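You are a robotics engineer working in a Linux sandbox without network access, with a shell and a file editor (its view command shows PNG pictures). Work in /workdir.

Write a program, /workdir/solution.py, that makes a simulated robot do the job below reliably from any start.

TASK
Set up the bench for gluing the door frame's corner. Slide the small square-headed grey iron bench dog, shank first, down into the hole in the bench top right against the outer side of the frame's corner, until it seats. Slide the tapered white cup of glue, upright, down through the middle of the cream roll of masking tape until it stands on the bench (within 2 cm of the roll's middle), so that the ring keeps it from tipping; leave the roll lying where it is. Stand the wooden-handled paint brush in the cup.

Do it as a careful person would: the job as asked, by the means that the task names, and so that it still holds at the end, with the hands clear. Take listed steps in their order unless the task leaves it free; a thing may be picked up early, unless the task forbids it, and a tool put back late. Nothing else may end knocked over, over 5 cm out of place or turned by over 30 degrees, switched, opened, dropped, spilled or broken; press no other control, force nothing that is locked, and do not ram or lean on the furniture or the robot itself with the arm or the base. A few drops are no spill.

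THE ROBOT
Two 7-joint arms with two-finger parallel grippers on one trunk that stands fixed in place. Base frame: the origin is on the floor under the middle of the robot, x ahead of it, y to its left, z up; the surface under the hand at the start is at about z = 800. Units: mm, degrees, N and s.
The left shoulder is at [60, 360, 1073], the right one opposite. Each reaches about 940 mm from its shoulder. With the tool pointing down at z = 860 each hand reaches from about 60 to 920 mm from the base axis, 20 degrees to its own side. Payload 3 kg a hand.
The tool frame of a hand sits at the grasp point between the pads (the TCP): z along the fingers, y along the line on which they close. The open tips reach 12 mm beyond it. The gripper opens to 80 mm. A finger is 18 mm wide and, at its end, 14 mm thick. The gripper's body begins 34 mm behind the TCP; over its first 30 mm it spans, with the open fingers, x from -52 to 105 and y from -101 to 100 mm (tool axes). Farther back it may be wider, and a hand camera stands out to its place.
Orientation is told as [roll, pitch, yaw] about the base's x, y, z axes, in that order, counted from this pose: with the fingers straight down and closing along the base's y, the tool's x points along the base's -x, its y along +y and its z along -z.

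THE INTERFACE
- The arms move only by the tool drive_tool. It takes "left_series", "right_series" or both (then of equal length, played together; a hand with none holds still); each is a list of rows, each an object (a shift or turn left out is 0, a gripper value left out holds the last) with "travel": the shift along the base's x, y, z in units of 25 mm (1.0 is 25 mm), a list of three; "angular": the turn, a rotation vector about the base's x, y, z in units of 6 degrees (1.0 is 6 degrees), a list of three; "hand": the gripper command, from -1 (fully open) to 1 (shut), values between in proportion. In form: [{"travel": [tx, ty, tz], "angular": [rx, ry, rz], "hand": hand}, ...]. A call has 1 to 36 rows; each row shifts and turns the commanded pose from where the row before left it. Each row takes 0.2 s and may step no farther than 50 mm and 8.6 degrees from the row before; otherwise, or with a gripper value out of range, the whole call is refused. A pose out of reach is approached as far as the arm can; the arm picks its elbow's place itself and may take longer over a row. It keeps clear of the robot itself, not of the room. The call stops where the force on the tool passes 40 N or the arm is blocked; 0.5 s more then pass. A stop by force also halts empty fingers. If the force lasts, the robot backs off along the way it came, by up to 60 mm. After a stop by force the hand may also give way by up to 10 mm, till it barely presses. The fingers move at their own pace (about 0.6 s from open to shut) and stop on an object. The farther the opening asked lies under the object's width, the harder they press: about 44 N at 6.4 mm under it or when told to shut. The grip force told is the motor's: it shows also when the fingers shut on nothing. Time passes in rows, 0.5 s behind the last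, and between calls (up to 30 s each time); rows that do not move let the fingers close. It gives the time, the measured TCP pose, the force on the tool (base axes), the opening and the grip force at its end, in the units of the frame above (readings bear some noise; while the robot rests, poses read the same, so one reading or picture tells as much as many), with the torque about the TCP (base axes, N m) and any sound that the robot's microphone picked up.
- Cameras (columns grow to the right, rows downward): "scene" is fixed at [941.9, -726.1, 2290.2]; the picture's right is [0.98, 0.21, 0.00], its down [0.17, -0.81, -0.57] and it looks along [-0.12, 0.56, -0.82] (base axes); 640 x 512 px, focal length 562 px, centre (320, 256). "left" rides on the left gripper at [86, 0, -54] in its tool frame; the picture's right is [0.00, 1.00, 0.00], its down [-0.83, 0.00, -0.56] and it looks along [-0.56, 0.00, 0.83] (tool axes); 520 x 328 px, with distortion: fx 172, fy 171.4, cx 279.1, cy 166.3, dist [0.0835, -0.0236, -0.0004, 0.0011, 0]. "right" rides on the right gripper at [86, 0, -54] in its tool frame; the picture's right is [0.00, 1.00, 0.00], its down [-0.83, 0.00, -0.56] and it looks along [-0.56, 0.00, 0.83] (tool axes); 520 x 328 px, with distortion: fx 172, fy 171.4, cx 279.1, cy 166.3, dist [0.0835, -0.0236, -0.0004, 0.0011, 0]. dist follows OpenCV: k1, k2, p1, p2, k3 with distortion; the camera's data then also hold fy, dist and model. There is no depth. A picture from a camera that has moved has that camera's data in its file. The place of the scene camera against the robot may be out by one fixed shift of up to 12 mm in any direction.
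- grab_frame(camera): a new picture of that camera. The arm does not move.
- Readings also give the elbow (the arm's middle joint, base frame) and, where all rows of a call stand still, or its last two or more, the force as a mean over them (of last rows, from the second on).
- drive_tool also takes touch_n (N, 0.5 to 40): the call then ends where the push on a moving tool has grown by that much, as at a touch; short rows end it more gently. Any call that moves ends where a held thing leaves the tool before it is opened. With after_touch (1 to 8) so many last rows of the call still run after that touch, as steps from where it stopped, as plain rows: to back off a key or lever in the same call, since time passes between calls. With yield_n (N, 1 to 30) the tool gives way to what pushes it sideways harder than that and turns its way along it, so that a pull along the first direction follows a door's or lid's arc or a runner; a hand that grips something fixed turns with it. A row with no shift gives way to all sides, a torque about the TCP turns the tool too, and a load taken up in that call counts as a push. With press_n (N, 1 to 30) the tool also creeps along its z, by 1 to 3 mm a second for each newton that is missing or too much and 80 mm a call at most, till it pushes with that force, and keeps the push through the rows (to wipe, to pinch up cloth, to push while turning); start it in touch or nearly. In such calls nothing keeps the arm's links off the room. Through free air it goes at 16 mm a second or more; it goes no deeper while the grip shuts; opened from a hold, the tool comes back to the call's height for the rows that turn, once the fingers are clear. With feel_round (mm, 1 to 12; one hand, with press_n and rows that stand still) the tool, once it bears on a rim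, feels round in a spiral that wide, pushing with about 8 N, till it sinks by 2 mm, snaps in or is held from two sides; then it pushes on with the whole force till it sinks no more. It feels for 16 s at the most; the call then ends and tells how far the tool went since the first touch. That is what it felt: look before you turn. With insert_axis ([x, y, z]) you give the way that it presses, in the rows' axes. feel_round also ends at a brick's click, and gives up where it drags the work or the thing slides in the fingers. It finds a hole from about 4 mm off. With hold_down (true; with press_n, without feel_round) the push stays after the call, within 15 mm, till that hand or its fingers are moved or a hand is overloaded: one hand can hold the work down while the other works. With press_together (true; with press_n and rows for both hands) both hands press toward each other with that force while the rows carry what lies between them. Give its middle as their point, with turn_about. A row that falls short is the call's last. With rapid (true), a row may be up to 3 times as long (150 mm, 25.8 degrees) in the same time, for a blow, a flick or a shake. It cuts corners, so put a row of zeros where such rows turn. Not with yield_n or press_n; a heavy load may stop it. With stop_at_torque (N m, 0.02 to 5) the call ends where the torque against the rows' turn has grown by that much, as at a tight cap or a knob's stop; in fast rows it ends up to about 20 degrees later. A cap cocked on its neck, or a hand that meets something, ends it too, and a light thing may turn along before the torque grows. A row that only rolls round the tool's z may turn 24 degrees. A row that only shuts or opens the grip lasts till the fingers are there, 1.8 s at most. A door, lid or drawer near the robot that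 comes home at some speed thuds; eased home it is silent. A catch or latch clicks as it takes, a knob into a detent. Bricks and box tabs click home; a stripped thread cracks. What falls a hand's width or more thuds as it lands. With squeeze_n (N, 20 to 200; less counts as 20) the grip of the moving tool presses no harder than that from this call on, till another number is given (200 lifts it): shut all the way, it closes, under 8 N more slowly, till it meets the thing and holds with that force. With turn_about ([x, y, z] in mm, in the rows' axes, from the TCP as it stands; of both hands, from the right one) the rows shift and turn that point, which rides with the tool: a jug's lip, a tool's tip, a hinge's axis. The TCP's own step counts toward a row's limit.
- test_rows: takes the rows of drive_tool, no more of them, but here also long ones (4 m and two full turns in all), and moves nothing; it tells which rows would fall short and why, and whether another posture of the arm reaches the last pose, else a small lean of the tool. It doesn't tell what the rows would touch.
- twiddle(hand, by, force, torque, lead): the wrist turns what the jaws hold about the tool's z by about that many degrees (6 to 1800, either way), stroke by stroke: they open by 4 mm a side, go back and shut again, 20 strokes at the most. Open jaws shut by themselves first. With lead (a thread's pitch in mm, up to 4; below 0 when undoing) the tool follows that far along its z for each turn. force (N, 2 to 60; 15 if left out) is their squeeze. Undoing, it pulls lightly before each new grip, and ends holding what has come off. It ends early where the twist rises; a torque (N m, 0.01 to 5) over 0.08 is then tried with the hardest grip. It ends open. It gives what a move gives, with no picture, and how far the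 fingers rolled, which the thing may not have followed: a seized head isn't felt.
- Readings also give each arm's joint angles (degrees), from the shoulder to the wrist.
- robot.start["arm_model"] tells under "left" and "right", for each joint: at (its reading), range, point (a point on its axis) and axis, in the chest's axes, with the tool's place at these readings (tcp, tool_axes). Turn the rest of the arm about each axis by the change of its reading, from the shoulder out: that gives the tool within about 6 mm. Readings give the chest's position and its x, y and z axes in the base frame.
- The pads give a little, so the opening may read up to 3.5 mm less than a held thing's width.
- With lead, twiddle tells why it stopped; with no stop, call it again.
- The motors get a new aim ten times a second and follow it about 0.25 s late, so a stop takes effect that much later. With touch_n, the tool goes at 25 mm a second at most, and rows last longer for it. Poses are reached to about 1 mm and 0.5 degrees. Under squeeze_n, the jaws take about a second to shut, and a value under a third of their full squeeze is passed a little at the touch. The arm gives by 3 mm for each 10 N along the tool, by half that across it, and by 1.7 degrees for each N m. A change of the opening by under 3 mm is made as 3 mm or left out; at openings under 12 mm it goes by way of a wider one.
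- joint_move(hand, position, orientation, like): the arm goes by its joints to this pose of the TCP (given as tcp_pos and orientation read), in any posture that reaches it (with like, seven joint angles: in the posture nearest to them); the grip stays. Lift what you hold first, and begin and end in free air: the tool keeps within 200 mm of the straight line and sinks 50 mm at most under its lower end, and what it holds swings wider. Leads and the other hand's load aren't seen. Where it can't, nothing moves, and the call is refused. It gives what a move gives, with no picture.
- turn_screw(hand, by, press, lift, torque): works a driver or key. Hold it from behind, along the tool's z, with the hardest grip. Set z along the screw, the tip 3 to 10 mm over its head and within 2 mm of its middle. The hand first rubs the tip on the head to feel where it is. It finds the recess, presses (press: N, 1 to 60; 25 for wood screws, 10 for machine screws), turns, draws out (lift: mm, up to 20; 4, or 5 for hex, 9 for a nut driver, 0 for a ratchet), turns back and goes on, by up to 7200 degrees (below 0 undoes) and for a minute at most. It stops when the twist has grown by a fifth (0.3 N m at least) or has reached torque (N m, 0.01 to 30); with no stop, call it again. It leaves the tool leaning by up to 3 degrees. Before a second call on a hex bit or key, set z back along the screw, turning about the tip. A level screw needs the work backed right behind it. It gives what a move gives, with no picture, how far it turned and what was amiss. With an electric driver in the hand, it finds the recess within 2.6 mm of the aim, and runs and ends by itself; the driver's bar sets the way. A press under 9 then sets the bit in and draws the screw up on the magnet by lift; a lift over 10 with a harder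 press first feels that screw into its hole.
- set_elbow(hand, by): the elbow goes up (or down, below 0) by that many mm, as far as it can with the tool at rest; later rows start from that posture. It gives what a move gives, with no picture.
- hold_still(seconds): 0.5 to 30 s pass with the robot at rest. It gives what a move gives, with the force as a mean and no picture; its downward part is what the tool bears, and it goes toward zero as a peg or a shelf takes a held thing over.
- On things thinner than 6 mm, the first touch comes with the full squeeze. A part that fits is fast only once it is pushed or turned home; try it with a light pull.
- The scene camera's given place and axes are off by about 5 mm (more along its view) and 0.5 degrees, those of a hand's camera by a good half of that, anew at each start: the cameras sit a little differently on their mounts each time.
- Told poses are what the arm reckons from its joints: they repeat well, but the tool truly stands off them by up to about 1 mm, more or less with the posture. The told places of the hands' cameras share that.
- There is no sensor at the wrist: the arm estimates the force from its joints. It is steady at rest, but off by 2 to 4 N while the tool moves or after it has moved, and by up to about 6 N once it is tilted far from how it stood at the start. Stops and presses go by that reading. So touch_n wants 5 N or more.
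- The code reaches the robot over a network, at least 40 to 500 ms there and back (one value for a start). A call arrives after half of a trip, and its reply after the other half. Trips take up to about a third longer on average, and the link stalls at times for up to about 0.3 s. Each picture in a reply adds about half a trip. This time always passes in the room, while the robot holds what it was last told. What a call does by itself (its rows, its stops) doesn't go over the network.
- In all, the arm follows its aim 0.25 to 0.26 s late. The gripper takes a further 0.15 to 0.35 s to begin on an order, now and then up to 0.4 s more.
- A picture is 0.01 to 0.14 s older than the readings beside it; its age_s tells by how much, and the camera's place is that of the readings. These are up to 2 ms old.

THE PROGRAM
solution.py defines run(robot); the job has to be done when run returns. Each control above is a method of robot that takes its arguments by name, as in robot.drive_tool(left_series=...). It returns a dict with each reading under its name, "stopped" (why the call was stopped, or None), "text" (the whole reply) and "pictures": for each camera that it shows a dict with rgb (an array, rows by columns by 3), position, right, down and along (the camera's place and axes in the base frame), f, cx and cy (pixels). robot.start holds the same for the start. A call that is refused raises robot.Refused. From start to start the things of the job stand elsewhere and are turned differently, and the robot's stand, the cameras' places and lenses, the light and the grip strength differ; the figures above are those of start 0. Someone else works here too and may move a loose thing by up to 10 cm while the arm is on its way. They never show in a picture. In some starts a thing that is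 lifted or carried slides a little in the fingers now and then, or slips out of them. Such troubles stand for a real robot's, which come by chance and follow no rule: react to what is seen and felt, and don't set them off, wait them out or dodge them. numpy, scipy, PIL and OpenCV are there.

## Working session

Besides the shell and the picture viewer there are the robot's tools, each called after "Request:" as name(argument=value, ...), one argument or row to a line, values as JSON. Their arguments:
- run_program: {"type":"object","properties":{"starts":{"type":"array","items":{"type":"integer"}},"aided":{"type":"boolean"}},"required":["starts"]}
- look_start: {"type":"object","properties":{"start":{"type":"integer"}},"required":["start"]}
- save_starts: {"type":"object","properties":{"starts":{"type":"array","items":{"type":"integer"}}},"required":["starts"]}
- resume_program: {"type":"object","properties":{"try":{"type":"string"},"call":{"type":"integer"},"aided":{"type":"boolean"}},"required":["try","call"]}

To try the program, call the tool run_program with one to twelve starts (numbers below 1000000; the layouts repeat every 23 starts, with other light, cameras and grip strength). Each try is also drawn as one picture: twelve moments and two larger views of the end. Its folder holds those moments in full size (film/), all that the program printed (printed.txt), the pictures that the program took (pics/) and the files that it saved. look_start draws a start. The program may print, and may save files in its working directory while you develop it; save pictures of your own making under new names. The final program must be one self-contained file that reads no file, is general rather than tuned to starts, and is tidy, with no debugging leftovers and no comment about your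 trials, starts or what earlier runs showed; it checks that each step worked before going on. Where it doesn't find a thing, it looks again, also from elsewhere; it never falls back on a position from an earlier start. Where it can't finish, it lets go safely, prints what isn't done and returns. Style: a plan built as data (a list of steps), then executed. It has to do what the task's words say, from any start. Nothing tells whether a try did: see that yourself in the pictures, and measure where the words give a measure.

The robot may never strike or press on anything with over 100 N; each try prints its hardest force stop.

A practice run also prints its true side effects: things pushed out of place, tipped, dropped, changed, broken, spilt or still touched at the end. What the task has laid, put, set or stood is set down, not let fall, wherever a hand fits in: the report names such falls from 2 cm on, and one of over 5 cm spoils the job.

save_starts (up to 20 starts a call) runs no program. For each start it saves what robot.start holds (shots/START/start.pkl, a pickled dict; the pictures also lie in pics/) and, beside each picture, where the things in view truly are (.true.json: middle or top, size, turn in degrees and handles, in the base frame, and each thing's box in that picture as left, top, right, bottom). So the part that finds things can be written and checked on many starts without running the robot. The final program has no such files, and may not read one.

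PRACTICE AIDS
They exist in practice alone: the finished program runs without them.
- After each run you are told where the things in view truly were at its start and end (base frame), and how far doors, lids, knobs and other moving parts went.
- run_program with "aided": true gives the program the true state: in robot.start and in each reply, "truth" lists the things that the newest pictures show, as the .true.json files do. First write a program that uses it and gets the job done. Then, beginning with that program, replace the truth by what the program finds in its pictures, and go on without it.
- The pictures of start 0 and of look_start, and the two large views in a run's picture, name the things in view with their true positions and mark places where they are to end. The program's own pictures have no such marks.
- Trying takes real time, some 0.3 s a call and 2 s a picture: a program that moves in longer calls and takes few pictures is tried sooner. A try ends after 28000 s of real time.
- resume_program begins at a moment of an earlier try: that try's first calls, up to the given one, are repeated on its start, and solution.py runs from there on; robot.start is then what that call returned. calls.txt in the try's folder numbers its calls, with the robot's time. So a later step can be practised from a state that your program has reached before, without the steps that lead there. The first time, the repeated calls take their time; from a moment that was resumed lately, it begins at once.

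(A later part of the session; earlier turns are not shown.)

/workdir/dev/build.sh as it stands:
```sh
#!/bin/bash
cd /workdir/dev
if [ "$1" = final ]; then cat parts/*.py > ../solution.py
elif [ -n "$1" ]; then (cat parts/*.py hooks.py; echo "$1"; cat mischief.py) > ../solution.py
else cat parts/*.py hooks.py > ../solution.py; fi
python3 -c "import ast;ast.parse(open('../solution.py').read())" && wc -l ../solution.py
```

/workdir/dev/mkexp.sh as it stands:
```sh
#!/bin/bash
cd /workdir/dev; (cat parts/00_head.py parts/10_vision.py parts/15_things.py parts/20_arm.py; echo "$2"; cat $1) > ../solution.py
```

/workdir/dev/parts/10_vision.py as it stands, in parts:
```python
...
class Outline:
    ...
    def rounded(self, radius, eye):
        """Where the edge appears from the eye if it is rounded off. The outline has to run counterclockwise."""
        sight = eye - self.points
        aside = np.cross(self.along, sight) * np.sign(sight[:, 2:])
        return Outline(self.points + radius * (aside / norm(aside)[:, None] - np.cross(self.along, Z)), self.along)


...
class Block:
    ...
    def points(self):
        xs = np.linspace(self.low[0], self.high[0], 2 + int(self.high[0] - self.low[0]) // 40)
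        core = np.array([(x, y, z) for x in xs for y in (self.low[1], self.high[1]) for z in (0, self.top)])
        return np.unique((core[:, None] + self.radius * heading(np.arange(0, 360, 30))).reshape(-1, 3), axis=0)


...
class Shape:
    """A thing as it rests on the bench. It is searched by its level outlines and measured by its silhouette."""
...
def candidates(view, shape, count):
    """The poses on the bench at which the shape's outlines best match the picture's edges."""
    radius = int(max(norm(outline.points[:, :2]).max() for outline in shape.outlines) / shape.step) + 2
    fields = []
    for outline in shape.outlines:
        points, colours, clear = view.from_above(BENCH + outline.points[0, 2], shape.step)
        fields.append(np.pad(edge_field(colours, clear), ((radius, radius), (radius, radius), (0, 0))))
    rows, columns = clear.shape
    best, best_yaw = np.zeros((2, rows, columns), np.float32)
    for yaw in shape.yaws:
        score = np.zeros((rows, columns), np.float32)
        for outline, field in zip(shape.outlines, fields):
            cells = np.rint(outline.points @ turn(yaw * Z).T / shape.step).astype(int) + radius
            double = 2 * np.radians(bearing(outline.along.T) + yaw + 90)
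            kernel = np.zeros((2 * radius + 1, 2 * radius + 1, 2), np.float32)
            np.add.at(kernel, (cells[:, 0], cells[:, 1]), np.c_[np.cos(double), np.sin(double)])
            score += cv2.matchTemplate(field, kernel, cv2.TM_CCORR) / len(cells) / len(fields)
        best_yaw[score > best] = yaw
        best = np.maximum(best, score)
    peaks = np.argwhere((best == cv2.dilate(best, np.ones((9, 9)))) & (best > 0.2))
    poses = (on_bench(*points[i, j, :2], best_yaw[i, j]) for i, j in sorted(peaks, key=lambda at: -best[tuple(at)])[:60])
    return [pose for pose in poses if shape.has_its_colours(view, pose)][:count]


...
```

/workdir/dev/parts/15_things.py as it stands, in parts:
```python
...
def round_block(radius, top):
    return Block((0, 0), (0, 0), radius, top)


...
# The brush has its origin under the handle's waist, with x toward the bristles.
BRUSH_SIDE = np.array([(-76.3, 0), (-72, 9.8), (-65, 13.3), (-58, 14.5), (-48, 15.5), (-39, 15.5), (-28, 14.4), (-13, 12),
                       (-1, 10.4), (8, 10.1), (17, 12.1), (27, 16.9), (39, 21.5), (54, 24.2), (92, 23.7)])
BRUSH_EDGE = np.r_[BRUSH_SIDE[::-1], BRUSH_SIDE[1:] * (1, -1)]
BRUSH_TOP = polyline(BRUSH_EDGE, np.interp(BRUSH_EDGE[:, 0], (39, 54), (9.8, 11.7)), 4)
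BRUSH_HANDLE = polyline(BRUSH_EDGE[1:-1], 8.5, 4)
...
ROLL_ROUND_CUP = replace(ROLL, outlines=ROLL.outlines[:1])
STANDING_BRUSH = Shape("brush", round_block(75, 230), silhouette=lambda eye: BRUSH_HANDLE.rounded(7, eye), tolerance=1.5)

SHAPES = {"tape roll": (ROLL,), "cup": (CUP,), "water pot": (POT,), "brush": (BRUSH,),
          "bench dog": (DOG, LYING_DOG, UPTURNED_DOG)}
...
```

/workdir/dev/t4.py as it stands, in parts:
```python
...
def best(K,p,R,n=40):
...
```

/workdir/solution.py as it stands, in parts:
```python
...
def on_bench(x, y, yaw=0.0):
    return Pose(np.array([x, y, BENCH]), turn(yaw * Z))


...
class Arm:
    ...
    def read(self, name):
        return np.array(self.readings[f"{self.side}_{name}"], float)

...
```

```bash
cd /workdir; sed -n 966,1489p solution.py
```

```text
# ---------------------------------------------------------------- the job

PARKED = {"left": Pose(np.array([380.0, 680.0, 1150.0]), pointing(45)),
          "right": Pose(np.array([380.0, -600.0, 1150.0]), pointing(-40))}
# Where to look over the bench from: the arm, the tool's x and y, and its lean. The first five make up the survey.
LOOKOUTS = [("left", 720, 330, 0), ("left", 500, 420, 15), ("left", 500, 100, 15), ("right", 520, -60, 15),
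            ("right", 520, -330, 15), ("right", 400, -150, 25), ("right", 400, -450, 25), ("left", 400, 250, 25),
            ("left", 420, 540, 25), ("left", 740, 100, 0), ("left", 700, 540, 0)]


def best_attested(found):
    """The sightings, those first that are well supported and borne out by others."""
    def evidence(one):
        return sum(other.support ** 3 for other in found if other.shape is one.shape and other.apart(one) < 15)
    return sorted(found, key=lambda one: (-evidence(one), -one.support))


class Job:
    def __init__(self, robot):
        readings = dict(robot.start)
        self.left, self.right = (Arm(robot, side, readings) for side in ("left", "right"))
        self.bench = Bench()
        self.holding = None

    # ------------------------------------------------------------ looking

    def go(self, arm, poses):
        """Take the empty hand to the first of the poses that it reaches with ease; the other one makes room."""
        options = []
        for pose in poses:
            angles = arm.joints.posture(pose)
            options.append((arm.joints.strain(angles), pose, angles))
            if options[-1][0] < 0.2:
                break
        _, pose, angles = min(options, key=lambda option: option[0])
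        if angles is None:
            raise OutOfReach(f"the {arm.side} hand cannot reach there")
        self.park(self.left if arm is self.right else self.right)
        arm.travel(pose, angles, self.bench.safe_level())

    def park(self, arm):
        if not self.is_parked(arm):
            arm.travel(PARKED[arm.side], arm.joints.posture(PARKED[arm.side]), self.bench.safe_level())

    def is_parked(self, arm):
        return norm(arm.pose.p - PARKED[arm.side].p) < 10

    def look_at(self, arm, point, distance, yaw=0, leans=(0, 15, 30, -15, 45, -30, -45)):
        poses = (arm.viewpoint(point, yaw + extra, lean, distance) for extra in (0, -15, 15) for lean in leans)
        self.go(arm, (raised(pose, self.bench.safe_level()) for pose in poses))
        return arm.look()

    def look_out(self, side, x, y, lean):
        arm = getattr(self, side)
        self.go(arm, [raised(Pose(np.array([x, y, BENCH + 280]), pointing(0, lean)), self.bench.safe_level())])
        return arm.look()

    def plausible(self, view, name):
        """What may be the named thing in the view: not what would stand where another thing does."""
        return [one for one in sightings(view, SHAPES[name]) if self.bench.gap(one.middle[None] * (1, 1, 0), name) > 5]

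    def keep_track(self, view, but):
        """Follow the other things that the view shows have been moved; tell whether there are any."""
        moved = False
        for name in ("cup", "tape roll"):
            known = self.bench.things.get(name)
            if known and name != but and refine([view], known.shape, known.pose).support < 0.35:
                for one in self.plausible(view, name)[:1]:
                    if one.support > 0.75 and 15 < one.apart(known) < 130:
                        moved = self.bench.note(one)
        return bool(moved)

    def arms_for(self, thing):
        """Both arms, the one better placed for the thing first."""
        if thing.middle[1] < (250 if thing.shape.name == "bench dog" else -250):
            return self.right, self.left
        return self.left, self.right

    def confirm(self, guess):
        """Look closely from one side and the other until two pictures agree on the thing, or give None."""
        name, earlier = guess.shape.name, []
        for shift in (-55, 55, -80, 80):
            try:
                view = self.look_at(self.arms_for(guess)[0], guess.middle + shift * Y, 260 if name == "brush" else 210)
            except OutOfReach:
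                continue
            found = [one for one in sightings(view, SHAPES[name]) if one.apart(guess) < 220]
            agreed = [refine([view, other_view], one.shape, one.pose)
                      for one in found for other_view, other in earlier
                      if other.shape is one.shape and one.apart(other) < 5
                      and norm(view.camera.p - other_view.camera.p) > 70]
            best = max(agreed, key=lambda one: one.support, default=None)
            if best and best.support > 0.6:
                self.bench.note(best)
                self.keep_track(view, name)
                return best
            earlier += [(view, one) for one in found]
            promising = max((one for _, one in earlier), key=lambda one: one.support, default=None)
            if promising and promising.support > 0.72:
                guess = promising
            elif shift > 0:
                break
        return None

    def find(self, name):
        """Find a thing where it was last seen, else anywhere on the bench."""
        last = self.bench.things.get(name)
        if last and (found := self.confirm(last)):
            return found
        near = last.middle[:2] if last else np.array([600, 0])
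        lookouts = sorted(LOOKOUTS, key=lambda lookout: norm(near - lookout[1:3]))
        guesses, tried = [], []
        for lookout in lookouts:
            guesses += self.plausible(self.look_out(*lookout), name)
            for guess in best_attested(guesses):
                worth_it = guess.support > 0.8 or (lookout is lookouts[-1] and len(tried) < 5)
                if worth_it and all(guess.apart(other) > 40 for other in tried):
                    tried.append(guess)
                    if found := self.confirm(guess):
                        return found
        raise DeadEnd(f"the {name} is nowhere to be seen")

    def find_dog(self):
        """Find the dog. If it is not where it was, or seems to overhang the frame, it may be leaning."""
        corner, last = self.bench.things["frame"].pose, self.bench.things.get("bench dog")
        if last:
            dog = self.confirm(last)
            if dog and CORNER.block.sideways((corner.inverse() @ dog.pose)(dog.shape.block.points())).min() > -3:
                return dog
            y = min(corner.inverse()((dog or last).middle)[1], FRAME_END)
            views = [self.look_at(self.right, corner([0, y + shift, 35]), 210) for shift in (-55, 55)]
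            rests = [rest.shifted(along * Y) for rest in AGAINST_FRAME for along in np.arange(y - 100, y + 100, 4)]
            leaning = best_tilted(views, LEANING_DOG, [corner @ rest for rest in rests + COCKED])
            if leaning.support > 0.45:
                return self.bench.note(leaning)
        return self.find("bench dog")

    def find_brush(self):
        """Find the brush. If it does not lie flat where it was, one of its ends may have come to rest on something."""
        last = self.bench.things["brush"]
        flat = self.confirm(last)
        if flat and flat.support > 0.8:
            return flat
        middle = (flat or last).middle
        with suppress(OutOfReach):
            views = [self.look_at(self.arms_for(last)[0], middle + shift * Y, 280) for shift in (-55, 55)]
            poses = [pose @ propped_up(tilt).shifted((along, across, 0)) for view in views
                     for pose in candidates(view, BRUSH, 2) for tilt in range(-24, 25, 6)
                     for along in range(-16, 17, 4) for across in range(-12, 13, 4)]
            brush = best_tilted(views, BRUSH, poses) if poses else None
            if brush and brush.support > 0.6 and (not flat or brush.tilt > 3):
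                return self.bench.note(brush)
        return flat or self.find("brush")

    def calibrate(self, arm, corner, views):
        """Measure the frame's corner and how the arm's camera sits on its mount, from several sides at once."""
        def place(values):
            for view in views:
                view.mount_error = values[3:]
            return slid(corner.pose, values)

        views = views + [self.look_at(arm, corner.pose.p + 20 * Y, 210, yaw, (-10, 0, -25)) for yaw in (-45, 0, 45)]
        values, support = fit(views, CORNER, place, np.array([10, 10, 1, 3, 3, 4, 0.3, 0.3, 0.3]), (10, 6, 3, 2))
        if support < 0.6:
            raise Setback(f"the {arm.side} camera's pictures of the frame's corner do not agree")
        arm.mount_error = values[3:]
        return Sighting(CORNER, place(values), support)

    # ------------------------------------------------------------ handling

    def pick_up(self, transfer):
        """Grip the thing after a look from just above it; if it could be caught at a wrong place, after another."""
        arm, grip, shape = transfer.arm, transfer.grip, transfer.thing.shape
        self.bench.misses[grip] += 1
        self.park(self.left if arm is self.right else self.right)
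        hover = transfer.pick.at_height(max(transfer.pick.p[2], BENCH + shape.block.top, BENCH + 45) + 40)
        arm.travel(hover, transfer.angles, self.bench.safe_level())
        arm.grip(grip.opening)
        view = arm.look()
        seen = refine([view], shape, transfer.thing.pose, (8, 5, 3))
        if seen.support < 0.4 or seen.apart(transfer.thing) > 6:
            raise Setback(f"the {shape.name} has moved")
        if self.keep_track(view, shape.name):
            raise Setback(f"something near the {shape.name} has moved")
        transfer.thing = seen
        arm.move(transfer.pick.at_height(hover.p[2]))
        arm.feel(transfer.pick, speed=25)
        if arm.pose.p[2] > transfer.pick.p[2] + 4:
            raise Setback(f"the hand met something on its way down to the {shape.name}")
        if shape in (CUP, BRUSH):
            seen = refine([arm.look()], shape, transfer.thing.pose, (12, 8, 5, 3))
            if seen.support < 0.25 or seen.apart(transfer.thing) > 6:
                raise Setback(f"the {shape.name} is not between the fingers")
        transfer.grip = replace(grip, tool=transfer.thing.pose.inverse() @ arm.pose)
        arm.grip(0)
        self.holding = Holding(transfer, [])
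        self.check_hold()
        self.bench.misses.clear()

    def has_hold(self):
        transfer = self.holding.transfer
        return abs(transfer.arm.opening - transfer.grip.width) < min(4, 0.6 * transfer.grip.width)

    def check_hold(self):
        if not self.has_hold():
            raise Setback(f"the {self.holding.transfer.thing.shape.name} is not in the fingers")

    def carry(self, transfer):
        self.holding.trail = self.bench.route(transfer)
        transfer.arm.move(*self.holding.trail, speed=110, spin=35)
        self.check_hold()

    def regard_load(self, transfer, view):
        """Allow for how the thing has slid and swivelled in the fingers."""
        def place(values):
            return view.tool @ Pose(values[:3], turn(swivel * Y + values[3:])) @ transfer.grip.tool.inverse()

        fits = []
        for swivel in (0, -4, 4, -8, 8, -13, 13):
            values, support = fit([view], transfer.thing.shape, place, np.array([3, 1, 2, 1, 3, 1]), (12, 6, 3))
            fits.append((support - abs(swivel + values[4]) / 200, place(values)))
        support, pose = max(fits, key=lambda one: one[0])
        if support > 0.4:
            transfer.grip = replace(transfer.grip, tool=pose.inverse() @ view.tool)

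    def lower(self, transfer, slack):
        """Take the held thing straight down until it rests, which has to be within slack of its target's height."""
        arm, place = transfer.arm, transfer.place
        arm.move(place.at_height(arm.pose.p[2]), speed=60)
        if not arm.feel(place.shifted(7 * Z)):
            arm.feel(place.shifted(-slack * Z), speed=6)
        self.check_hold()
        if arm.pose.p[2] > place.p[2] + slack:
            raise Setback(f"the {transfer.thing.shape.name} met something on its way down")

    def let_go(self, opening, rests_as):
        """Open the fingers, and note where the thing now rests."""
        self.holding.transfer.arm.grip(opening)
        self.holding = None
        self.bench.note(rests_as)

    def shift(self, transfer, shape):
        """Put a thing down on a free spot, where it will rest in the shape given."""
        self.pick_up(transfer)
        self.carry(transfer)
        self.lower(transfer, 8)
        rest = on_bench(*transfer.target.point[:2], transfer.thing.yaw + transfer.swing)
        self.let_go(transfer.grip.opening, Sighting(shape, rest))
        transfer.arm.rise(self.bench.safe_level())

    def shift_aside(self, thing):
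        """Shift a thing to a freer spot; tell whether a hand could get at it."""
        grips = GRIPS[thing.shape] + SHIFTING_GRIPS.get(thing.shape, [])
        spots = self.bench.free_spots(thing, least=50)
        transfer = self.bench.best_transfer(thing, grips, spots, self.arms_for(thing), 5.0)
        if transfer:
            self.shift(transfer, thing.shape)
        return transfer is not None

    def make_way(self, thing, targets):
        """A transfer of the thing to one of the targets; failing one, make room for it and give None."""
        transfer = self.bench.best_transfer(thing, GRIPS[thing.shape], targets, self.arms_for(thing), 2.0)
        if transfer or self.shift_aside(thing):
            return transfer
        hemmed_in = thing.shape.name == "bench dog" and thing.apart(self.bench.things["cup"]) < 180
        if not (hemmed_in and self.shift_aside(self.find("cup"))):
            raise DeadEnd(f"no hand can get at the {thing.shape.name}")
        return None

    def recover(self):
        """After a setback: put back what is still held, and take the hands up."""
        if self.holding:
            transfer, trail = self.holding.transfer, self.holding.trail
            arm, thing = transfer.arm, transfer.thing
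            arm.drive([{}] * 4)
            if self.has_hold() and trail:
                reached = int(np.argmin([norm((pose.p - arm.pose.p)[:2]) for pose in trail]))
                arm.drive(arm.rows([arm.pose.at_height(trail[reached].p[2])] + trail[reached::-1], 110, 35))
                if self.has_hold():
                    arm.feel(transfer.pick.shifted(-5 * Z), speed=12)
            below = thing.pose.shifted((arm.pose.p - transfer.pick.p) * (1, 1, 0))
            self.let_go(transfer.grip.opening, replace(thing, pose=below))
        for arm in (self.left, self.right):
            arm.rise(self.bench.safe_level())

    # ------------------------------------------------------------ the steps and their checks

    def measure_corner(self):
        for lookout in LOOKOUTS[3:7]:
            view = self.look_out(*lookout)
            for corner in sightings(view, [CORNER], 0.65)[:1]:
                corner = self.calibrate(self.right, corner, [view])
                self.calibrate(self.left, corner, [])
                self.bench.note(corner)
                return

    def corner_is_known(self):
        return "frame" in self.bench.things

    def survey(self):
        views = [self.look_out(*lookout) for lookout in LOOKOUTS[:5]]
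        if blue := blue_thing(views[-1]):
            self.bench.note(blue)
        for name in SHAPES:
            for one in best_attested([one for view in views for one in self.plausible(view, name)])[:1]:
                self.bench.note(one)
        for name in ("tape roll", "cup", "brush"):
            if name not in self.bench.things:
                self.find(name)

    def things_are_known(self):
        return {"tape roll", "cup", "brush"} <= set(self.bench.things)

    def seat_dog(self):
        dog = self.find_dog()
        if dog.shape is not DOG:
            self.right_dog(dog)
            return
        corner = self.bench.things["frame"]
        hole = Target(corner.pose.p - SHANK * Z, square_with=corner.yaw, approach=corner.pose.R @ (-18 * X))
        transfer = self.make_way(dog, [hole])
        if transfer is None:
            return
        self.pick_up(transfer)
        self.carry(transfer)
        arm, seat = transfer.arm, transfer.place
        over_hole = seat.shifted((SHANK + 7) * Z)
        arm.move(over_hole.shifted(hole.approach), over_hole, speed=50)
        arm.move(over_hole)
        if not arm.feel(seat.shifted((SHANK - 6) * Z), speed=8):
            arm.feel(seat.shifted(2 * Z))
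        if arm.pose.p[2] > seat.p[2] + 6:
            arm.drive([{}] * 5, press_n=10, feel_round=6, insert_axis=[0, 0, -1])
        if arm.pose.p[2] < seat.p[2] + SHANK - 8:
            arm.feel(arm.pose.at_height(seat.p[2] - 6), speed=8, force=10)
        self.check_hold()
        if arm.pose.p[2] > seat.p[2] + 6:
            raise Setback("the bench dog did not go down into the hole")
        self.let_go(transfer.grip.opening, Sighting(SEATED_DOG, corner.pose))
        arm.rise(self.bench.safe_level())

    def right_dog(self, dog):
        """Tip a fallen dog onto its foot on a free spot; from standing on its head, onto its side first."""
        foot, tip, rests_as = {LEANING_DOG: ((0, 0, 0), 0, DOG), LYING_DOG: ((57.5, 0, 14), 90, DOG),
                               UPTURNED_DOG: ((14, 0, 17.5), 90, LYING_DOG)}[dog.shape]
        if transfer := self.make_way(dog, self.bench.free_spots(dog, foot, tip)):
            self.shift(transfer, rests_as)

    def dog_is_seated(self):
        if not self.bench.is_near("bench dog", "frame"):
            return False
        corner = self.bench.things["frame"]
        views = [self.look_at(self.right, corner.pose.p + 35 * Z, 170, yaw, (0, -15)) for yaw in (-30, 30)]
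        dog = refine(views, SEATED_DOG, corner.pose)
        if dog.support < 0.6 or norm(dog.pose.p - corner.pose.p) > 3:
            return False
        self.bench.note(dog)
        return True

    def stand_cup(self):
        roll, cup = self.find("tape roll"), self.find("cup")
        if cup.apart(roll) < 12:
            return
        transfer = self.make_way(cup, [Target(roll.pose.p)])
        if transfer is None:
            return
        self.pick_up(transfer)
        self.carry(transfer)
        arm = transfer.arm
        for _ in range(5):
            view = arm.look()
            found = [refine([view], ROLL, roll.pose)]
            if found[0].support < 0.4:
                found = [one for one in sightings(view, [ROLL], 0.4) if one.apart(roll) < 140]
            if not found:
                raise Setback("the tape roll is no longer below the cup")
            moved, roll = found[0].apart(roll), self.bench.note(found[0])
            transfer.target = Target(roll.pose.p)
            if moved < 4:
                break
            arm.move(transfer.place.at_height(arm.pose.p[2]), speed=80)
        self.regard_load(transfer, view)
        self.lower(transfer, 8)
        self.let_go(24, Sighting(CUP, roll.pose))
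        arm.rise(self.bench.safe_level())

    def cup_stands(self):
        """Whether the cup stands on the bench in the middle of the roll."""
        if not self.bench.is_near("cup", "tape roll"):
            return False
        last = self.bench.things["tape roll"]
        views = [self.look_at(self.left, last.middle + shift * Y, 240) for shift in (-55, 55)]
        cup = refine(views, CUP_IN_ROLL, last.pose, (12, 8, 5, 3))
        roll = refine(views, ROLL_ROUND_CUP, cup.pose, (8, 5, 3))
        if cup.support < 0.55 or roll.support < 0.35 or cup.apart(roll) > 12:
            return False
        self.bench.note(cup)
        self.bench.note(roll)
        return True

    def stand_brush(self):
        brush = self.find_brush()
        cup = self.bench.things["cup"]
        floor = Target(cup.pose.p + CUP_FLOOR * Z, BRUSH_TIP, tip=90, withdrawal=100)
        transfer = self.make_way(brush, [floor])
        if transfer is None:
            return
        self.pick_up(transfer)
        self.carry(transfer)
        arm = transfer.arm
        self.regard_load(transfer, arm.look())
        back = -heading(bearing(arm.pose.R @ Z))
        transfer.target = replace(floor, point=floor.point - 5 * back)
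        self.lower(transfer, 14)
        if arm.pose.p[2] < transfer.place.p[2] - CUP_FLOOR + 2:
            raise Setback("the brush went down beside the cup")
        tip = (arm.pose @ transfer.grip.tool.inverse())(BRUSH_TIP)
        arm.move(Pose(tip + 1.5 * Z, turn(8 * np.cross(Z, back))) @ arm.pose.shifted(-tip), speed=30, spin=12)
        self.let_go(52, Sighting(STANDING_BRUSH, cup.pose))
        self.lay_against_rim(arm, back)

    def lay_against_rim(self, arm, back):
        """The brush's handle leans on the open hand. Back off slowly, anew as long as that leaves it rocking."""
        start = arm.pose
        arm.move(start.shifted(30 * back), speed=10)
        for _ in range(4):
            if arm.sees_all_at_rest():
                break
            arm.move(start.shifted(-8 * back), speed=25)
            arm.move(start.shifted(30 * back), speed=10)
        arm.move(start.shifted(55 * back + 15 * Z), start.shifted(85 * back + 60 * Z), speed=80, slack=25)
        arm.rise(self.bench.safe_level())

    def brush_stands(self):
        """Whether the brush stands on the cup's floor: leaning on the rim in whichever direction, or upright."""
        def place(values):
            R = turn((yaw + values[0]) * Z) @ turn(values[1] * X + (lean + values[2]) * Y) @ turn(90 * Y)
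            return Pose(cup.pose.p + (values[3], values[4], CUP_FLOOR) - R @ BRUSH_TIP, R)

        if not self.bench.is_near("brush", "cup"):
            return False
        cup = self.bench.things["cup"]
        self.bench.note(Sighting(STANDING_BRUSH, cup.pose))
        for distance in (300, 380):
            views = [self.look_at(self.left, cup.pose.p + 90 * Z + shift * Y, distance) for shift in (-90, 90)]
            for lean, yaw in product((BRUSH_LEAN, 0), range(0, 360, 10)):
                if fit(views, STANDING_BRUSH, place, np.array([10, 3, 3, 4, 4]), (10, 5, 3, 2))[1] > 0.45:
                    return True
        self.bench.note(Sighting(BRUSH, cup.pose))
        return False

    def clear_hands(self):
        for arm in (self.left, self.right):
            self.park(arm)

    def hands_are_clear(self):
        return self.is_parked(self.left) and self.is_parked(self.right)


@dataclass
class Step:
    """A part of the job: how to have a go at it, how to see that it is done, and how often to try.

    rests_on is an earlier step that a failed try may have undone.
    """
    text: str
    act: Callable
    is_done: Callable
    tries: int = 3
    rests_on: "Step" = None


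PLAN = [
    Step("find the dog hole at the frame's corner", Job.measure_corner, Job.corner_is_known),
    Step("look over the bench", Job.survey, Job.things_are_known),
    Step("seat the bench dog in the hole", Job.seat_dog, Job.dog_is_seated, tries=30),
    CUP_STEP := Step("stand the cup in the tape roll", Job.stand_cup, Job.cup_stands, tries=8),
    Step("stand the brush in the cup", Job.stand_brush, Job.brush_stands, tries=25, rests_on=CUP_STEP),
    Step("take the hands clear", Job.clear_hands, Job.hands_are_clear),
]


def checks_out(job, step, troubles):
    """Whether a step is seen to be done. A look that could not be had is tried again."""
    for _ in range(3):
        try:
            return step.is_done(job)
        except troubles as trouble:
            print(f"{step.text}, checking: {trouble}")
    return False


def carry_out(job, step, troubles):
    """Try a step until it is seen to be done. Gives None then, else the first step that is left undone."""
    for _ in range(step.tries):
        dead_end = False
        try:
            step.act(job)
        except troubles as trouble:
            print(f"{step.text}: {trouble}")
            dead_end = isinstance(trouble, DeadEnd)
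            with suppress(*troubles):
                job.recover()
        if checks_out(job, step, troubles):
            return None
        if step.rests_on and not checks_out(job, step.rests_on, troubles):
            if undone := carry_out(job, step.rests_on, troubles):
                return undone
        if dead_end:
            break
    return step


def run(robot):
    job, troubles = Job(robot), (Setback, robot.Refused)
    for step in PLAN:
        if undone := carry_out(job, step, troubles):
            with suppress(*troubles):
                job.clear_hands()
            left_over = PLAN[PLAN.index(undone):-1] or [undone]
            print("Not done: " + "; ".join(step.text for step in left_over) + ".")
            return
    print("Done: the dog is seated, the cup stands in the roll and the brush in the cup.")
```

```bash
cd /workdir/dev && python3 - <<'EOF'
import re
def sub(path, old, new):
    s = open(path).read()
    assert s.count(old) == 1, (path, old, s.count(old))
    open(path, 'w').write(s.replace(old, new))

sub('parts/10_vision.py',
'''    poses = (on_bench(*points[i, j, :2], best_yaw[i, j]) for i, j in sorted(peaks, key=lambda at: -best[tuple(at)])[:60])
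''',
'''    peaks = sorted(peaks, key=lambda at: -best[tuple(at)])[:60]
    poses = (on_bench(*points[i, j, :2], best_yaw[i, j]) for i, j in peaks)
''')
sub('parts/15_things.py',
'''BRUSH_SIDE = np.array([(-76.3, 0), (-72, 9.8), (-65, 13.3), (-58, 14.5), (-48, 15.5), (-39, 15.5), (-28, 14.4), (-13, 12),
                       (-1, 10.4), (8, 10.1), (17, 12.1), (27, 16.9), (39, 21.5), (54, 24.2), (92, 23.7)])
''',
'''BRUSH_SIDE = np.array([(-76.3, 0), (-72, 9.8), (-65, 13.3), (-58, 14.5), (-48, 15.5), (-39, 15.5), (-28, 14.4),
                       (-13, 12), (-1, 10.4), (8, 10.1), (17, 12.1), (27, 16.9), (39, 21.5), (54, 24.2), (92, 23.7)])
''')
sub('parts/15_things.py',
'''STANDING_BRUSH = Shape("brush", round_block(75, 230), silhouette=lambda eye: BRUSH_HANDLE.rounded(7, eye), tolerance=1.5)
''',
'''STANDING_BRUSH = Shape("brush", round_block(75, 230), silhouette=lambda eye: BRUSH_HANDLE.rounded(7, eye),
                       tolerance=1.5)
''')
import glob
for p in sorted(glob.glob('parts/*.py'))[1:]:
    s = open(p).read()
    open(p, 'w').write('\n\n' + s.lstrip('\n'))
for p in sorted(glob.glob('parts/*.py')):
    s = open(p).read()
    open(p, 'w').write(s.rstrip('\n') + '\n')
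EOF
./build.sh final; cd ..; awk 'length>120{print FILENAME": "FNR": "length}' solution.py; grep -n -B3 '^# -----' solution.py | head -60; python3 -c "import solution"; python3 -m pyflakes solution.py 2>&1 | head
```

```text
1494 ../solution.py
30-    """A thing is seen from nowhere or out of both hands' reach, so a further try is of no use."""
31-
32-
33:# ---------------------------------------------------------------- geometry
--
95-    return turn(yaw * Z) @ turn(lean * Y) @ TOOL_DOWN
96-
97-
98:# ---------------------------------------------------------------- pictures
--
163-           [np.array(slab(26, y, y + 30, -30) + slab(26, y, y + 30, -56)) for y in range(-105, 100, 30)]
164-
165-
166:# ---------------------------------------------------------------- finding things by their outlines
--
411-    return Sighting(Shape("tape measure", Block(-half, half, 0, 70)), on_bench(*middle, yaw))
412-
413-
414:# ---------------------------------------------------------------- the things on the bench
--
620-SYMMETRY = {DOG: 90, UPTURNED_DOG: 90, LEANING_DOG: 90, CUP: 30}
621-
622-
623:# ---------------------------------------------------------------- arms
--
805-        return np.sum(np.ptp(tones, axis=0) > 0.2) < 200
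806-
807-
808:# ---------------------------------------------------------------- room on the bench, and ways across it
--
969-        return sorted(targets, key=lambda target: target.cost)[:4]
970-
971-
972:# ---------------------------------------------------------------- the job
python3.13: No module named pyflakes
```

Request:
run_program(
  starts=[74,75,76,77,78,79,80,81,82,83,84,85],
  aided=false,
)

```text
start 74: the program ran to its end; ended at 282 s after 183 calls; force stops 0; side effects: none; picture: runs/039_start74/film.png
truly, at the start (base frame, mm): iron bench dog middle [462.0, -296.0, 837.0], turned -126.0 degrees; dog hole top [598.0, -130.0, 760.0], turned -90.0 degrees; glue cup middle [450.0, -89.0, 838.0], turned -15.0 degrees; bench end top [1080.0, 500.0, 800.0], turned -90.0 degrees; paint brush middle [462.0, 348.0, 808.0], turned 137.0 degrees; masking tape middle [662.0, 223.0, 812.0], turned -90.0 degrees; tape measure middle [537.0, -490.0, 833.0], turned -90.0 degrees
truly, at the end (base frame, mm): iron bench dog middle [599.0, -129.0, 797.0], turned -90.0 degrees; dog hole top [598.0, -130.0, 760.0], turned -90.0 degrees; glue cup middle [664.0, 224.0, 838.0], turned -15.0 degrees; paint brush middle [640.0, 245.0, 908.0], turned -42.0 degrees; packing block middle [450.0, 650.0, 820.0], turned -90.0 degrees; packing block middle [300.0, 650.0, 820.0], turned -90.0 degrees; tape measure middle [537.0, -490.0, 833.0], turned -90.0 degrees
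Done: the dog is seated, the cup stands in the roll and the brush in the cup.

start 75: the program ran to its end; ended at 576 s after 311 calls; force stops 0; side effects: none; picture: runs/039_start75/film.png
truly, at the start (base frame, mm): iron bench dog middle [616.0, -268.0, 837.0], turned -56.0 degrees; dog hole top [648.0, -30.0, 760.0], turned -90.0 degrees; glue cup middle [332.0, 148.0, 838.0], turned 161.0 degrees; bench end top [1130.0, 600.0, 800.0], turned -90.0 degrees; paint brush middle [544.0, 430.0, 808.0], turned 109.0 degrees
truly, at the end (base frame, mm): glue cup middle [961.0, 261.0, 838.0], turned -81.0 degrees; bench end top [1130.0, 600.0, 800.0], turned -90.0 degrees; paint brush middle [932.0, 275.0, 908.0], turned -25.0 degrees; packing block middle [350.0, 750.0, 820.0], turned -90.0 degrees; packing block middle [500.0, 750.0, 820.0], turned -90.0 degrees; tape measure middle [587.0, -390.0, 833.0], turned -90.0 degrees
seat the bench dog in the hole: the right hand was stopped in row 7 (right hand): the held thing left the tool; the commanded pose is now the measured one
seat the bench dog in the hole: the right hand was stopped in row 6 (right hand): the held thing left the tool; the commanded pose is now the measured one
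seat the bench dog in the hole: the right hand was stopped in row 5 (right hand): the held thing left the tool; the commanded pose is now the measured one
stand the brush in the cup: the hand met something on its way down to the brush
Done: the dog is seated, the cup stands in the roll and the brush in the cup.

start 76: the program ran to its end; ended at 276 s after 177 calls; force stops 0; side effects: none; picture: runs/039_start76/film.png
truly, at the start (base frame, mm): iron bench dog middle [595.0, -357.0, 837.0], turned 180.0 degrees; dog hole top [648.0, -230.0, 760.0], turned -90.0 degrees; glue cup middle [724.0, -19.0, 838.0], turned -21.0 degrees; bench end top [1130.0, 400.0, 800.0], turned -90.0 degrees; paint brush middle [584.0, 92.0, 808.0], turned 118.0 degrees; masking tape middle [756.0, 193.0, 812.0], turned -90.0 degrees
truly, at the end (base frame, mm): iron bench dog middle [648.0, -229.0, 797.0], turned -180.0 degrees; dog hole top [648.0, -230.0, 760.0], turned -90.0 degrees; glue cup middle [758.0, 194.0, 838.0], turned -21.0 degrees; bench end top [1130.0, 400.0, 800.0], turned -90.0 degrees; paint brush middle [743.0, 223.0, 908.0], turned -63.0 degrees; packing block middle [350.0, 550.0, 820.0], turned -90.0 degrees; packing block middle [500.0, 550.0, 820.0], turned -90.0 degrees; tape measure middle [587.0, -590.0, 833.0], turned -90.0 degrees
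Done: the dog is seated, the cup stands in the roll and the brush in the cup.

start 77: the program ran to its end; ended at 340 s after 179 calls; force stops 0; side effects: none; picture: runs/039_start77/film.png
truly, at the start (base frame, mm): iron bench dog middle [523.0, -331.0, 837.0], turned -92.0 degrees; dog hole top [598.0, -130.0, 760.0], turned -90.0 degrees; glue cup middle [503.0, -119.0, 838.0], turned 127.0 degrees; bench end top [1080.0, 500.0, 800.0], turned -90.0 degrees; paint brush middle [478.0, 99.0, 808.0], turned 131.0 degrees; tape measure middle [537.0, -490.0, 833.0], turned -90.0 degrees; masking tape middle [829.0, 325.0, 812.0], turned -90.0 degrees
truly, at the end (base frame, mm): iron bench dog middle [599.0, -130.0, 797.0], turned -90.0 degrees; dog hole top [598.0, -130.0, 760.0], turned -90.0 degrees; glue cup middle [831.0, 325.0, 838.0], turned 124.0 degrees; bench end top [1080.0, 500.0, 800.0], turned -90.0 degrees; paint brush middle [809.0, 349.0, 908.0], turned -49.0 degrees; packing block middle [450.0, 650.0, 820.0], turned -90.0 degrees; packing block middle [300.0, 650.0, 820.0], turned -90.0 degrees; tape measure middle [537.0, -490.0, 833.0], turned -90.0 degrees
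Done: the dog is seated, the cup stands in the roll and the brush in the cup.

start 78: the program ran to its end; ended at 666 s after 325 calls; force stops 0; side effects: none; picture: runs/039_start78/film.png
truly, at the start (base frame, mm): iron bench dog middle [546.0, -104.0, 837.0], turned -49.0 degrees; dog hole top [648.0, -30.0, 760.0], turned -90.0 degrees; glue cup middle [717.0, 348.0, 838.0], turned 46.0 degrees; bench end top [1130.0, 600.0, 800.0], turned -90.0 degrees; paint brush middle [583.0, 146.0, 808.0], turned -77.0 degrees; tape measure middle [587.0, -390.0, 833.0], turned -90.0 degrees; packing block middle [500.0, 750.0, 820.0], turned -90.0 degrees; packing block middle [350.0, 750.0, 820.0], turned -90.0 degrees
truly, at the end (base frame, mm): iron bench dog middle [647.0, -31.0, 797.0], turned 0.0 degrees; dog hole top [648.0, -30.0, 760.0], turned -90.0 degrees; glue cup middle [840.0, 443.0, 838.0], turned 43.0 degrees; bench end top [1130.0, 600.0, 800.0], turned -90.0 degrees; paint brush middle [839.0, 437.0, 914.0], turned 73.0 degrees; packing block middle [350.0, 750.0, 820.0], turned -90.0 degrees; packing block middle [500.0, 750.0, 820.0], turned -90.0 degrees; tape measure middle [587.0, -390.0, 833.0], turned -90.0 degrees
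seat the bench dog in the hole: the right hand was stopped in row 5 (right hand): the held thing left the tool; the commanded pose is now the measured one
seat the bench dog in the hole: the right hand was stopped in row 9 (right hand): the held thing left the tool; the commanded pose is now the measured one
seat the bench dog in the hole: the right hand was stopped in row 9 (right hand): the held thing left the tool; the commanded pose is now the measured one
Done: the dog is seated, the cup stands in the roll and the brush in the cup.

start 79: the program ran to its end; ended at 291 s after 177 calls; force stops 0; side effects: none; picture: runs/039_start79/film.png
truly, at the start (base frame, mm): iron bench dog middle [580.0, 14.0, 837.0], turned 87.0 degrees; dog hole top [598.0, 120.0, 760.0], turned -90.0 degrees; glue cup middle [480.0, 347.0, 838.0], turned 102.0 degrees; bench end top [1080.0, 750.0, 800.0], turned -90.0 degrees; paint brush middle [513.0, 513.0, 808.0], turned 145.0 degrees; tape measure middle [537.0, -240.0, 833.0], turned -90.0 degrees
truly, at the end (base frame, mm): iron bench dog middle [598.0, 121.0, 797.0], turned 91.0 degrees; dog hole top [598.0, 120.0, 760.0], turned -90.0 degrees; glue cup middle [880.0, 499.0, 838.0], turned 71.0 degrees; bench end top [1080.0, 750.0, 800.0], turned -90.0 degrees; paint brush middle [854.0, 516.0, 908.0], turned -33.0 degrees; packing block middle [450.0, 900.0, 820.0], turned -90.0 degrees; packing block middle [300.0, 900.0, 820.0], turned -90.0 degrees
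Done: the dog is seated, the cup stands in the roll and the brush in the cup.

start 80: the program ran to its end; ended at 386 s after 210 calls; force stops 0; side effects: none; picture: runs/039_start80/film.png
truly, at the start (base frame, mm): iron bench dog middle [568.0, -264.0, 837.0], turned -64.0 degrees; dog hole top [598.0, -80.0, 760.0], turned -90.0 degrees; glue cup middle [337.0, 77.0, 838.0], turned -159.0 degrees; bench end top [1080.0, 550.0, 800.0], turned -90.0 degrees; paint brush middle [513.0, 287.0, 808.0], turned 146.0 degrees; masking tape middle [797.0, 220.0, 812.0], turned -90.0 degrees; tape measure middle [537.0, -440.0, 833.0], turned -90.0 degrees
truly, at the end (base frame, mm): iron bench dog middle [598.0, -80.0, 797.0], turned -90.0 degrees; dog hole top [598.0, -80.0, 760.0], turned -90.0 degrees; glue cup middle [800.0, 220.0, 838.0], turned -159.0 degrees; bench end top [1080.0, 550.0, 800.0], turned -90.0 degrees; paint brush middle [773.0, 237.0, 908.0], turned -32.0 degrees; packing block middle [450.0, 700.0, 820.0], turned -90.0 degrees; packing block middle [300.0, 700.0, 820.0], turned -90.0 degrees; tape measure middle [537.0, -440.0, 833.0], turned -90.0 degrees
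stand the brush in the cup: the left hand was stopped in row 6 (left hand): the held thing left the tool; the commanded pose is now the measured one
Done: the dog is seated, the cup stands in the roll and the brush in the cup.

start 81: the program ran to its end; ended at 305 s after 175 calls; force stops 0; side effects: none; picture: runs/039_start81/film.png
truly, at the start (base frame, mm): iron bench dog middle [504.0, -441.0, 837.0], turned 140.0 degrees; dog hole top [598.0, -180.0, 760.0], turned -90.0 degrees; glue cup middle [416.0, -33.0, 838.0], turned -162.0 degrees; bench end top [1080.0, 450.0, 800.0], turned -90.0 degrees; paint brush middle [418.0, 150.0, 808.0], turned 64.0 degrees; masking tape middle [759.0, 388.0, 812.0], turned -90.0 degrees; tape measure middle [537.0, -540.0, 833.0], turned -90.0 degrees
truly, at the end (base frame, mm): iron bench dog middle [599.0, -180.0, 797.0], turned -180.0 degrees; dog hole top [598.0, -180.0, 760.0], turned -90.0 degrees; glue cup middle [762.0, 387.0, 838.0], turned -161.0 degrees; bench end top [1080.0, 450.0, 800.0], turned -90.0 degrees; paint brush middle [760.0, 419.0, 908.0], turned -85.0 degrees; packing block middle [450.0, 600.0, 820.0], turned -90.0 degrees; packing block middle [300.0, 600.0, 820.0], turned -90.0 degrees; tape measure middle [537.0, -540.0, 833.0], turned -90.0 degrees
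Done: the dog is seated, the cup stands in the roll and the brush in the cup.

start 82: the program ran to its end; ended at 316 s after 177 calls; force stops 0; side effects: none; picture: runs/039_start82/film.png
truly, at the start (base frame, mm): iron bench dog middle [556.0, -254.0, 837.0], turned -153.0 degrees; dog hole top [598.0, -80.0, 760.0], turned -90.0 degrees; glue cup middle [345.0, 158.0, 838.0], turned -92.0 degrees; bench end top [1080.0, 550.0, 800.0], turned -90.0 degrees; paint brush middle [343.0, 407.0, 808.0], turned 124.0 degrees; masking tape middle [641.0, 475.0, 812.0], turned -90.0 degrees; packing block middle [450.0, 700.0, 820.0], turned -90.0 degrees
truly, at the end (base frame, mm): iron bench dog middle [597.0, -80.0, 797.0], turned -180.0 degrees; dog hole top [598.0, -80.0, 760.0], turned -90.0 degrees; glue cup middle [644.0, 474.0, 838.0], turned -92.0 degrees; bench end top [1080.0, 550.0, 800.0], turned -90.0 degrees; paint brush middle [641.0, 507.0, 908.0], turned -85.0 degrees; packing block middle [450.0, 700.0, 820.0], turned -90.0 degrees; packing block middle [300.0, 700.0, 820.0], turned -90.0 degrees; tape measure middle [537.0, -440.0, 833.0], turned -90.0 degrees
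Done: the dog is seated, the cup stands in the roll and the brush in the cup.

start 83: the program ran to its end; ended at 466 s after 274 calls; force stops 1, the hardest at 43 N; side effects: none; picture: runs/039_start83/film.png
truly, at the start (base frame, mm): iron bench dog middle [533.0, -229.0, 837.0], turned -54.0 degrees; dog hole top [648.0, -30.0, 760.0], turned -90.0 degrees; glue cup middle [505.0, 170.0, 838.0], turned 73.0 degrees; bench end top [1130.0, 600.0, 800.0], turned -90.0 degrees; paint brush middle [483.0, 417.0, 808.0], turned 29.0 degrees; packing block middle [500.0, 750.0, 820.0], turned -90.0 degrees; masking tape middle [856.0, 393.0, 812.0], turned -90.0 degrees
truly, at the end (base frame, mm): iron bench dog middle [648.0, -29.0, 797.0], turned 90.0 degrees; glue cup middle [855.0, 393.0, 838.0], turned 73.0 degrees; bench end top [1130.0, 600.0, 800.0], turned -90.0 degrees; paint brush middle [839.0, 421.0, 908.0], turned -60.0 degrees; packing block middle [350.0, 750.0, 820.0], turned -90.0 degrees; packing block middle [500.0, 750.0, 820.0], turned -90.0 degrees; tape measure middle [587.0, -390.0, 833.0], turned -90.0 degrees
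seat the bench dog in the hole: the right hand was stopped in row 13 (right hand): the held thing left the tool; the commanded pose is now the measured one
seat the bench dog in the hole: the left hand fell short of its goal
Done: the dog is seated, the cup stands in the roll and the brush in the cup.

start 84: the program ran to its end; ended at 292 s after 178 calls; force stops 0; side effects: none; picture: runs/039_start84/film.png
truly, at the start (base frame, mm): iron bench dog middle [535.0, -256.0, 837.0], turned 30.0 degrees; dog hole top [648.0, -130.0, 760.0], turned -90.0 degrees; glue cup middle [387.0, 96.0, 838.0], turned 97.0 degrees; bench end top [1130.0, 500.0, 800.0], turned -90.0 degrees; paint brush middle [606.0, 337.0, 808.0], turned -82.0 degrees; masking tape middle [809.0, 423.0, 812.0], turned -90.0 degrees; packing block middle [500.0, 650.0, 820.0], turned -90.0 degrees; packing block middle [350.0, 650.0, 820.0], turned -90.0 degrees
truly, at the end (base frame, mm): iron bench dog middle [648.0, -129.0, 797.0], turned 0.0 degrees; dog hole top [648.0, -130.0, 760.0], turned -90.0 degrees; glue cup middle [814.0, 423.0, 838.0], turned 96.0 degrees; bench end top [1130.0, 500.0, 800.0], turned -90.0 degrees; paint brush middle [802.0, 394.0, 908.0], turned 68.0 degrees; packing block middle [350.0, 650.0, 820.0], turned -90.0 degrees; packing block middle [500.0, 650.0, 820.0], turned -90.0 degrees; tape measure middle [587.0, -490.0, 833.0], turned -90.0 degrees
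Done: the dog is seated, the cup stands in the roll and the brush in the cup.

start 85: the program ran to its end; ended at 306 s after 175 calls; force stops 0; side effects: none; picture: runs/039_start85/film.png
truly, at the start (base frame, mm): iron bench dog middle [469.0, -231.0, 837.0], turned -45.0 degrees; dog hole top [598.0, -80.0, 760.0], turned -90.0 degrees; glue cup middle [550.0, 154.0, 838.0], turned -68.0 degrees; bench end top [1080.0, 550.0, 800.0], turned -90.0 degrees; paint brush middle [480.0, 447.0, 808.0], turned 116.0 degrees; masking tape middle [693.0, 303.0, 812.0], turned -90.0 degrees
truly, at the end (base frame, mm): iron bench dog middle [598.0, -79.0, 797.0], turned 0.0 degrees; dog hole top [598.0, -80.0, 760.0], turned -90.0 degrees; glue cup middle [693.0, 303.0, 838.0], turned -70.0 degrees; bench end top [1080.0, 550.0, 800.0], turned -90.0 degrees; paint brush middle [679.0, 332.0, 908.0], turned -64.0 degrees; packing block middle [450.0, 700.0, 820.0], turned -90.0 degrees; packing block middle [300.0, 700.0, 820.0], turned -90.0 degrees; tape measure middle [537.0, -440.0, 833.0], turned -90.0 degrees
Done: the dog is seated, the cup stands in the roll and the brush in the cup.
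```

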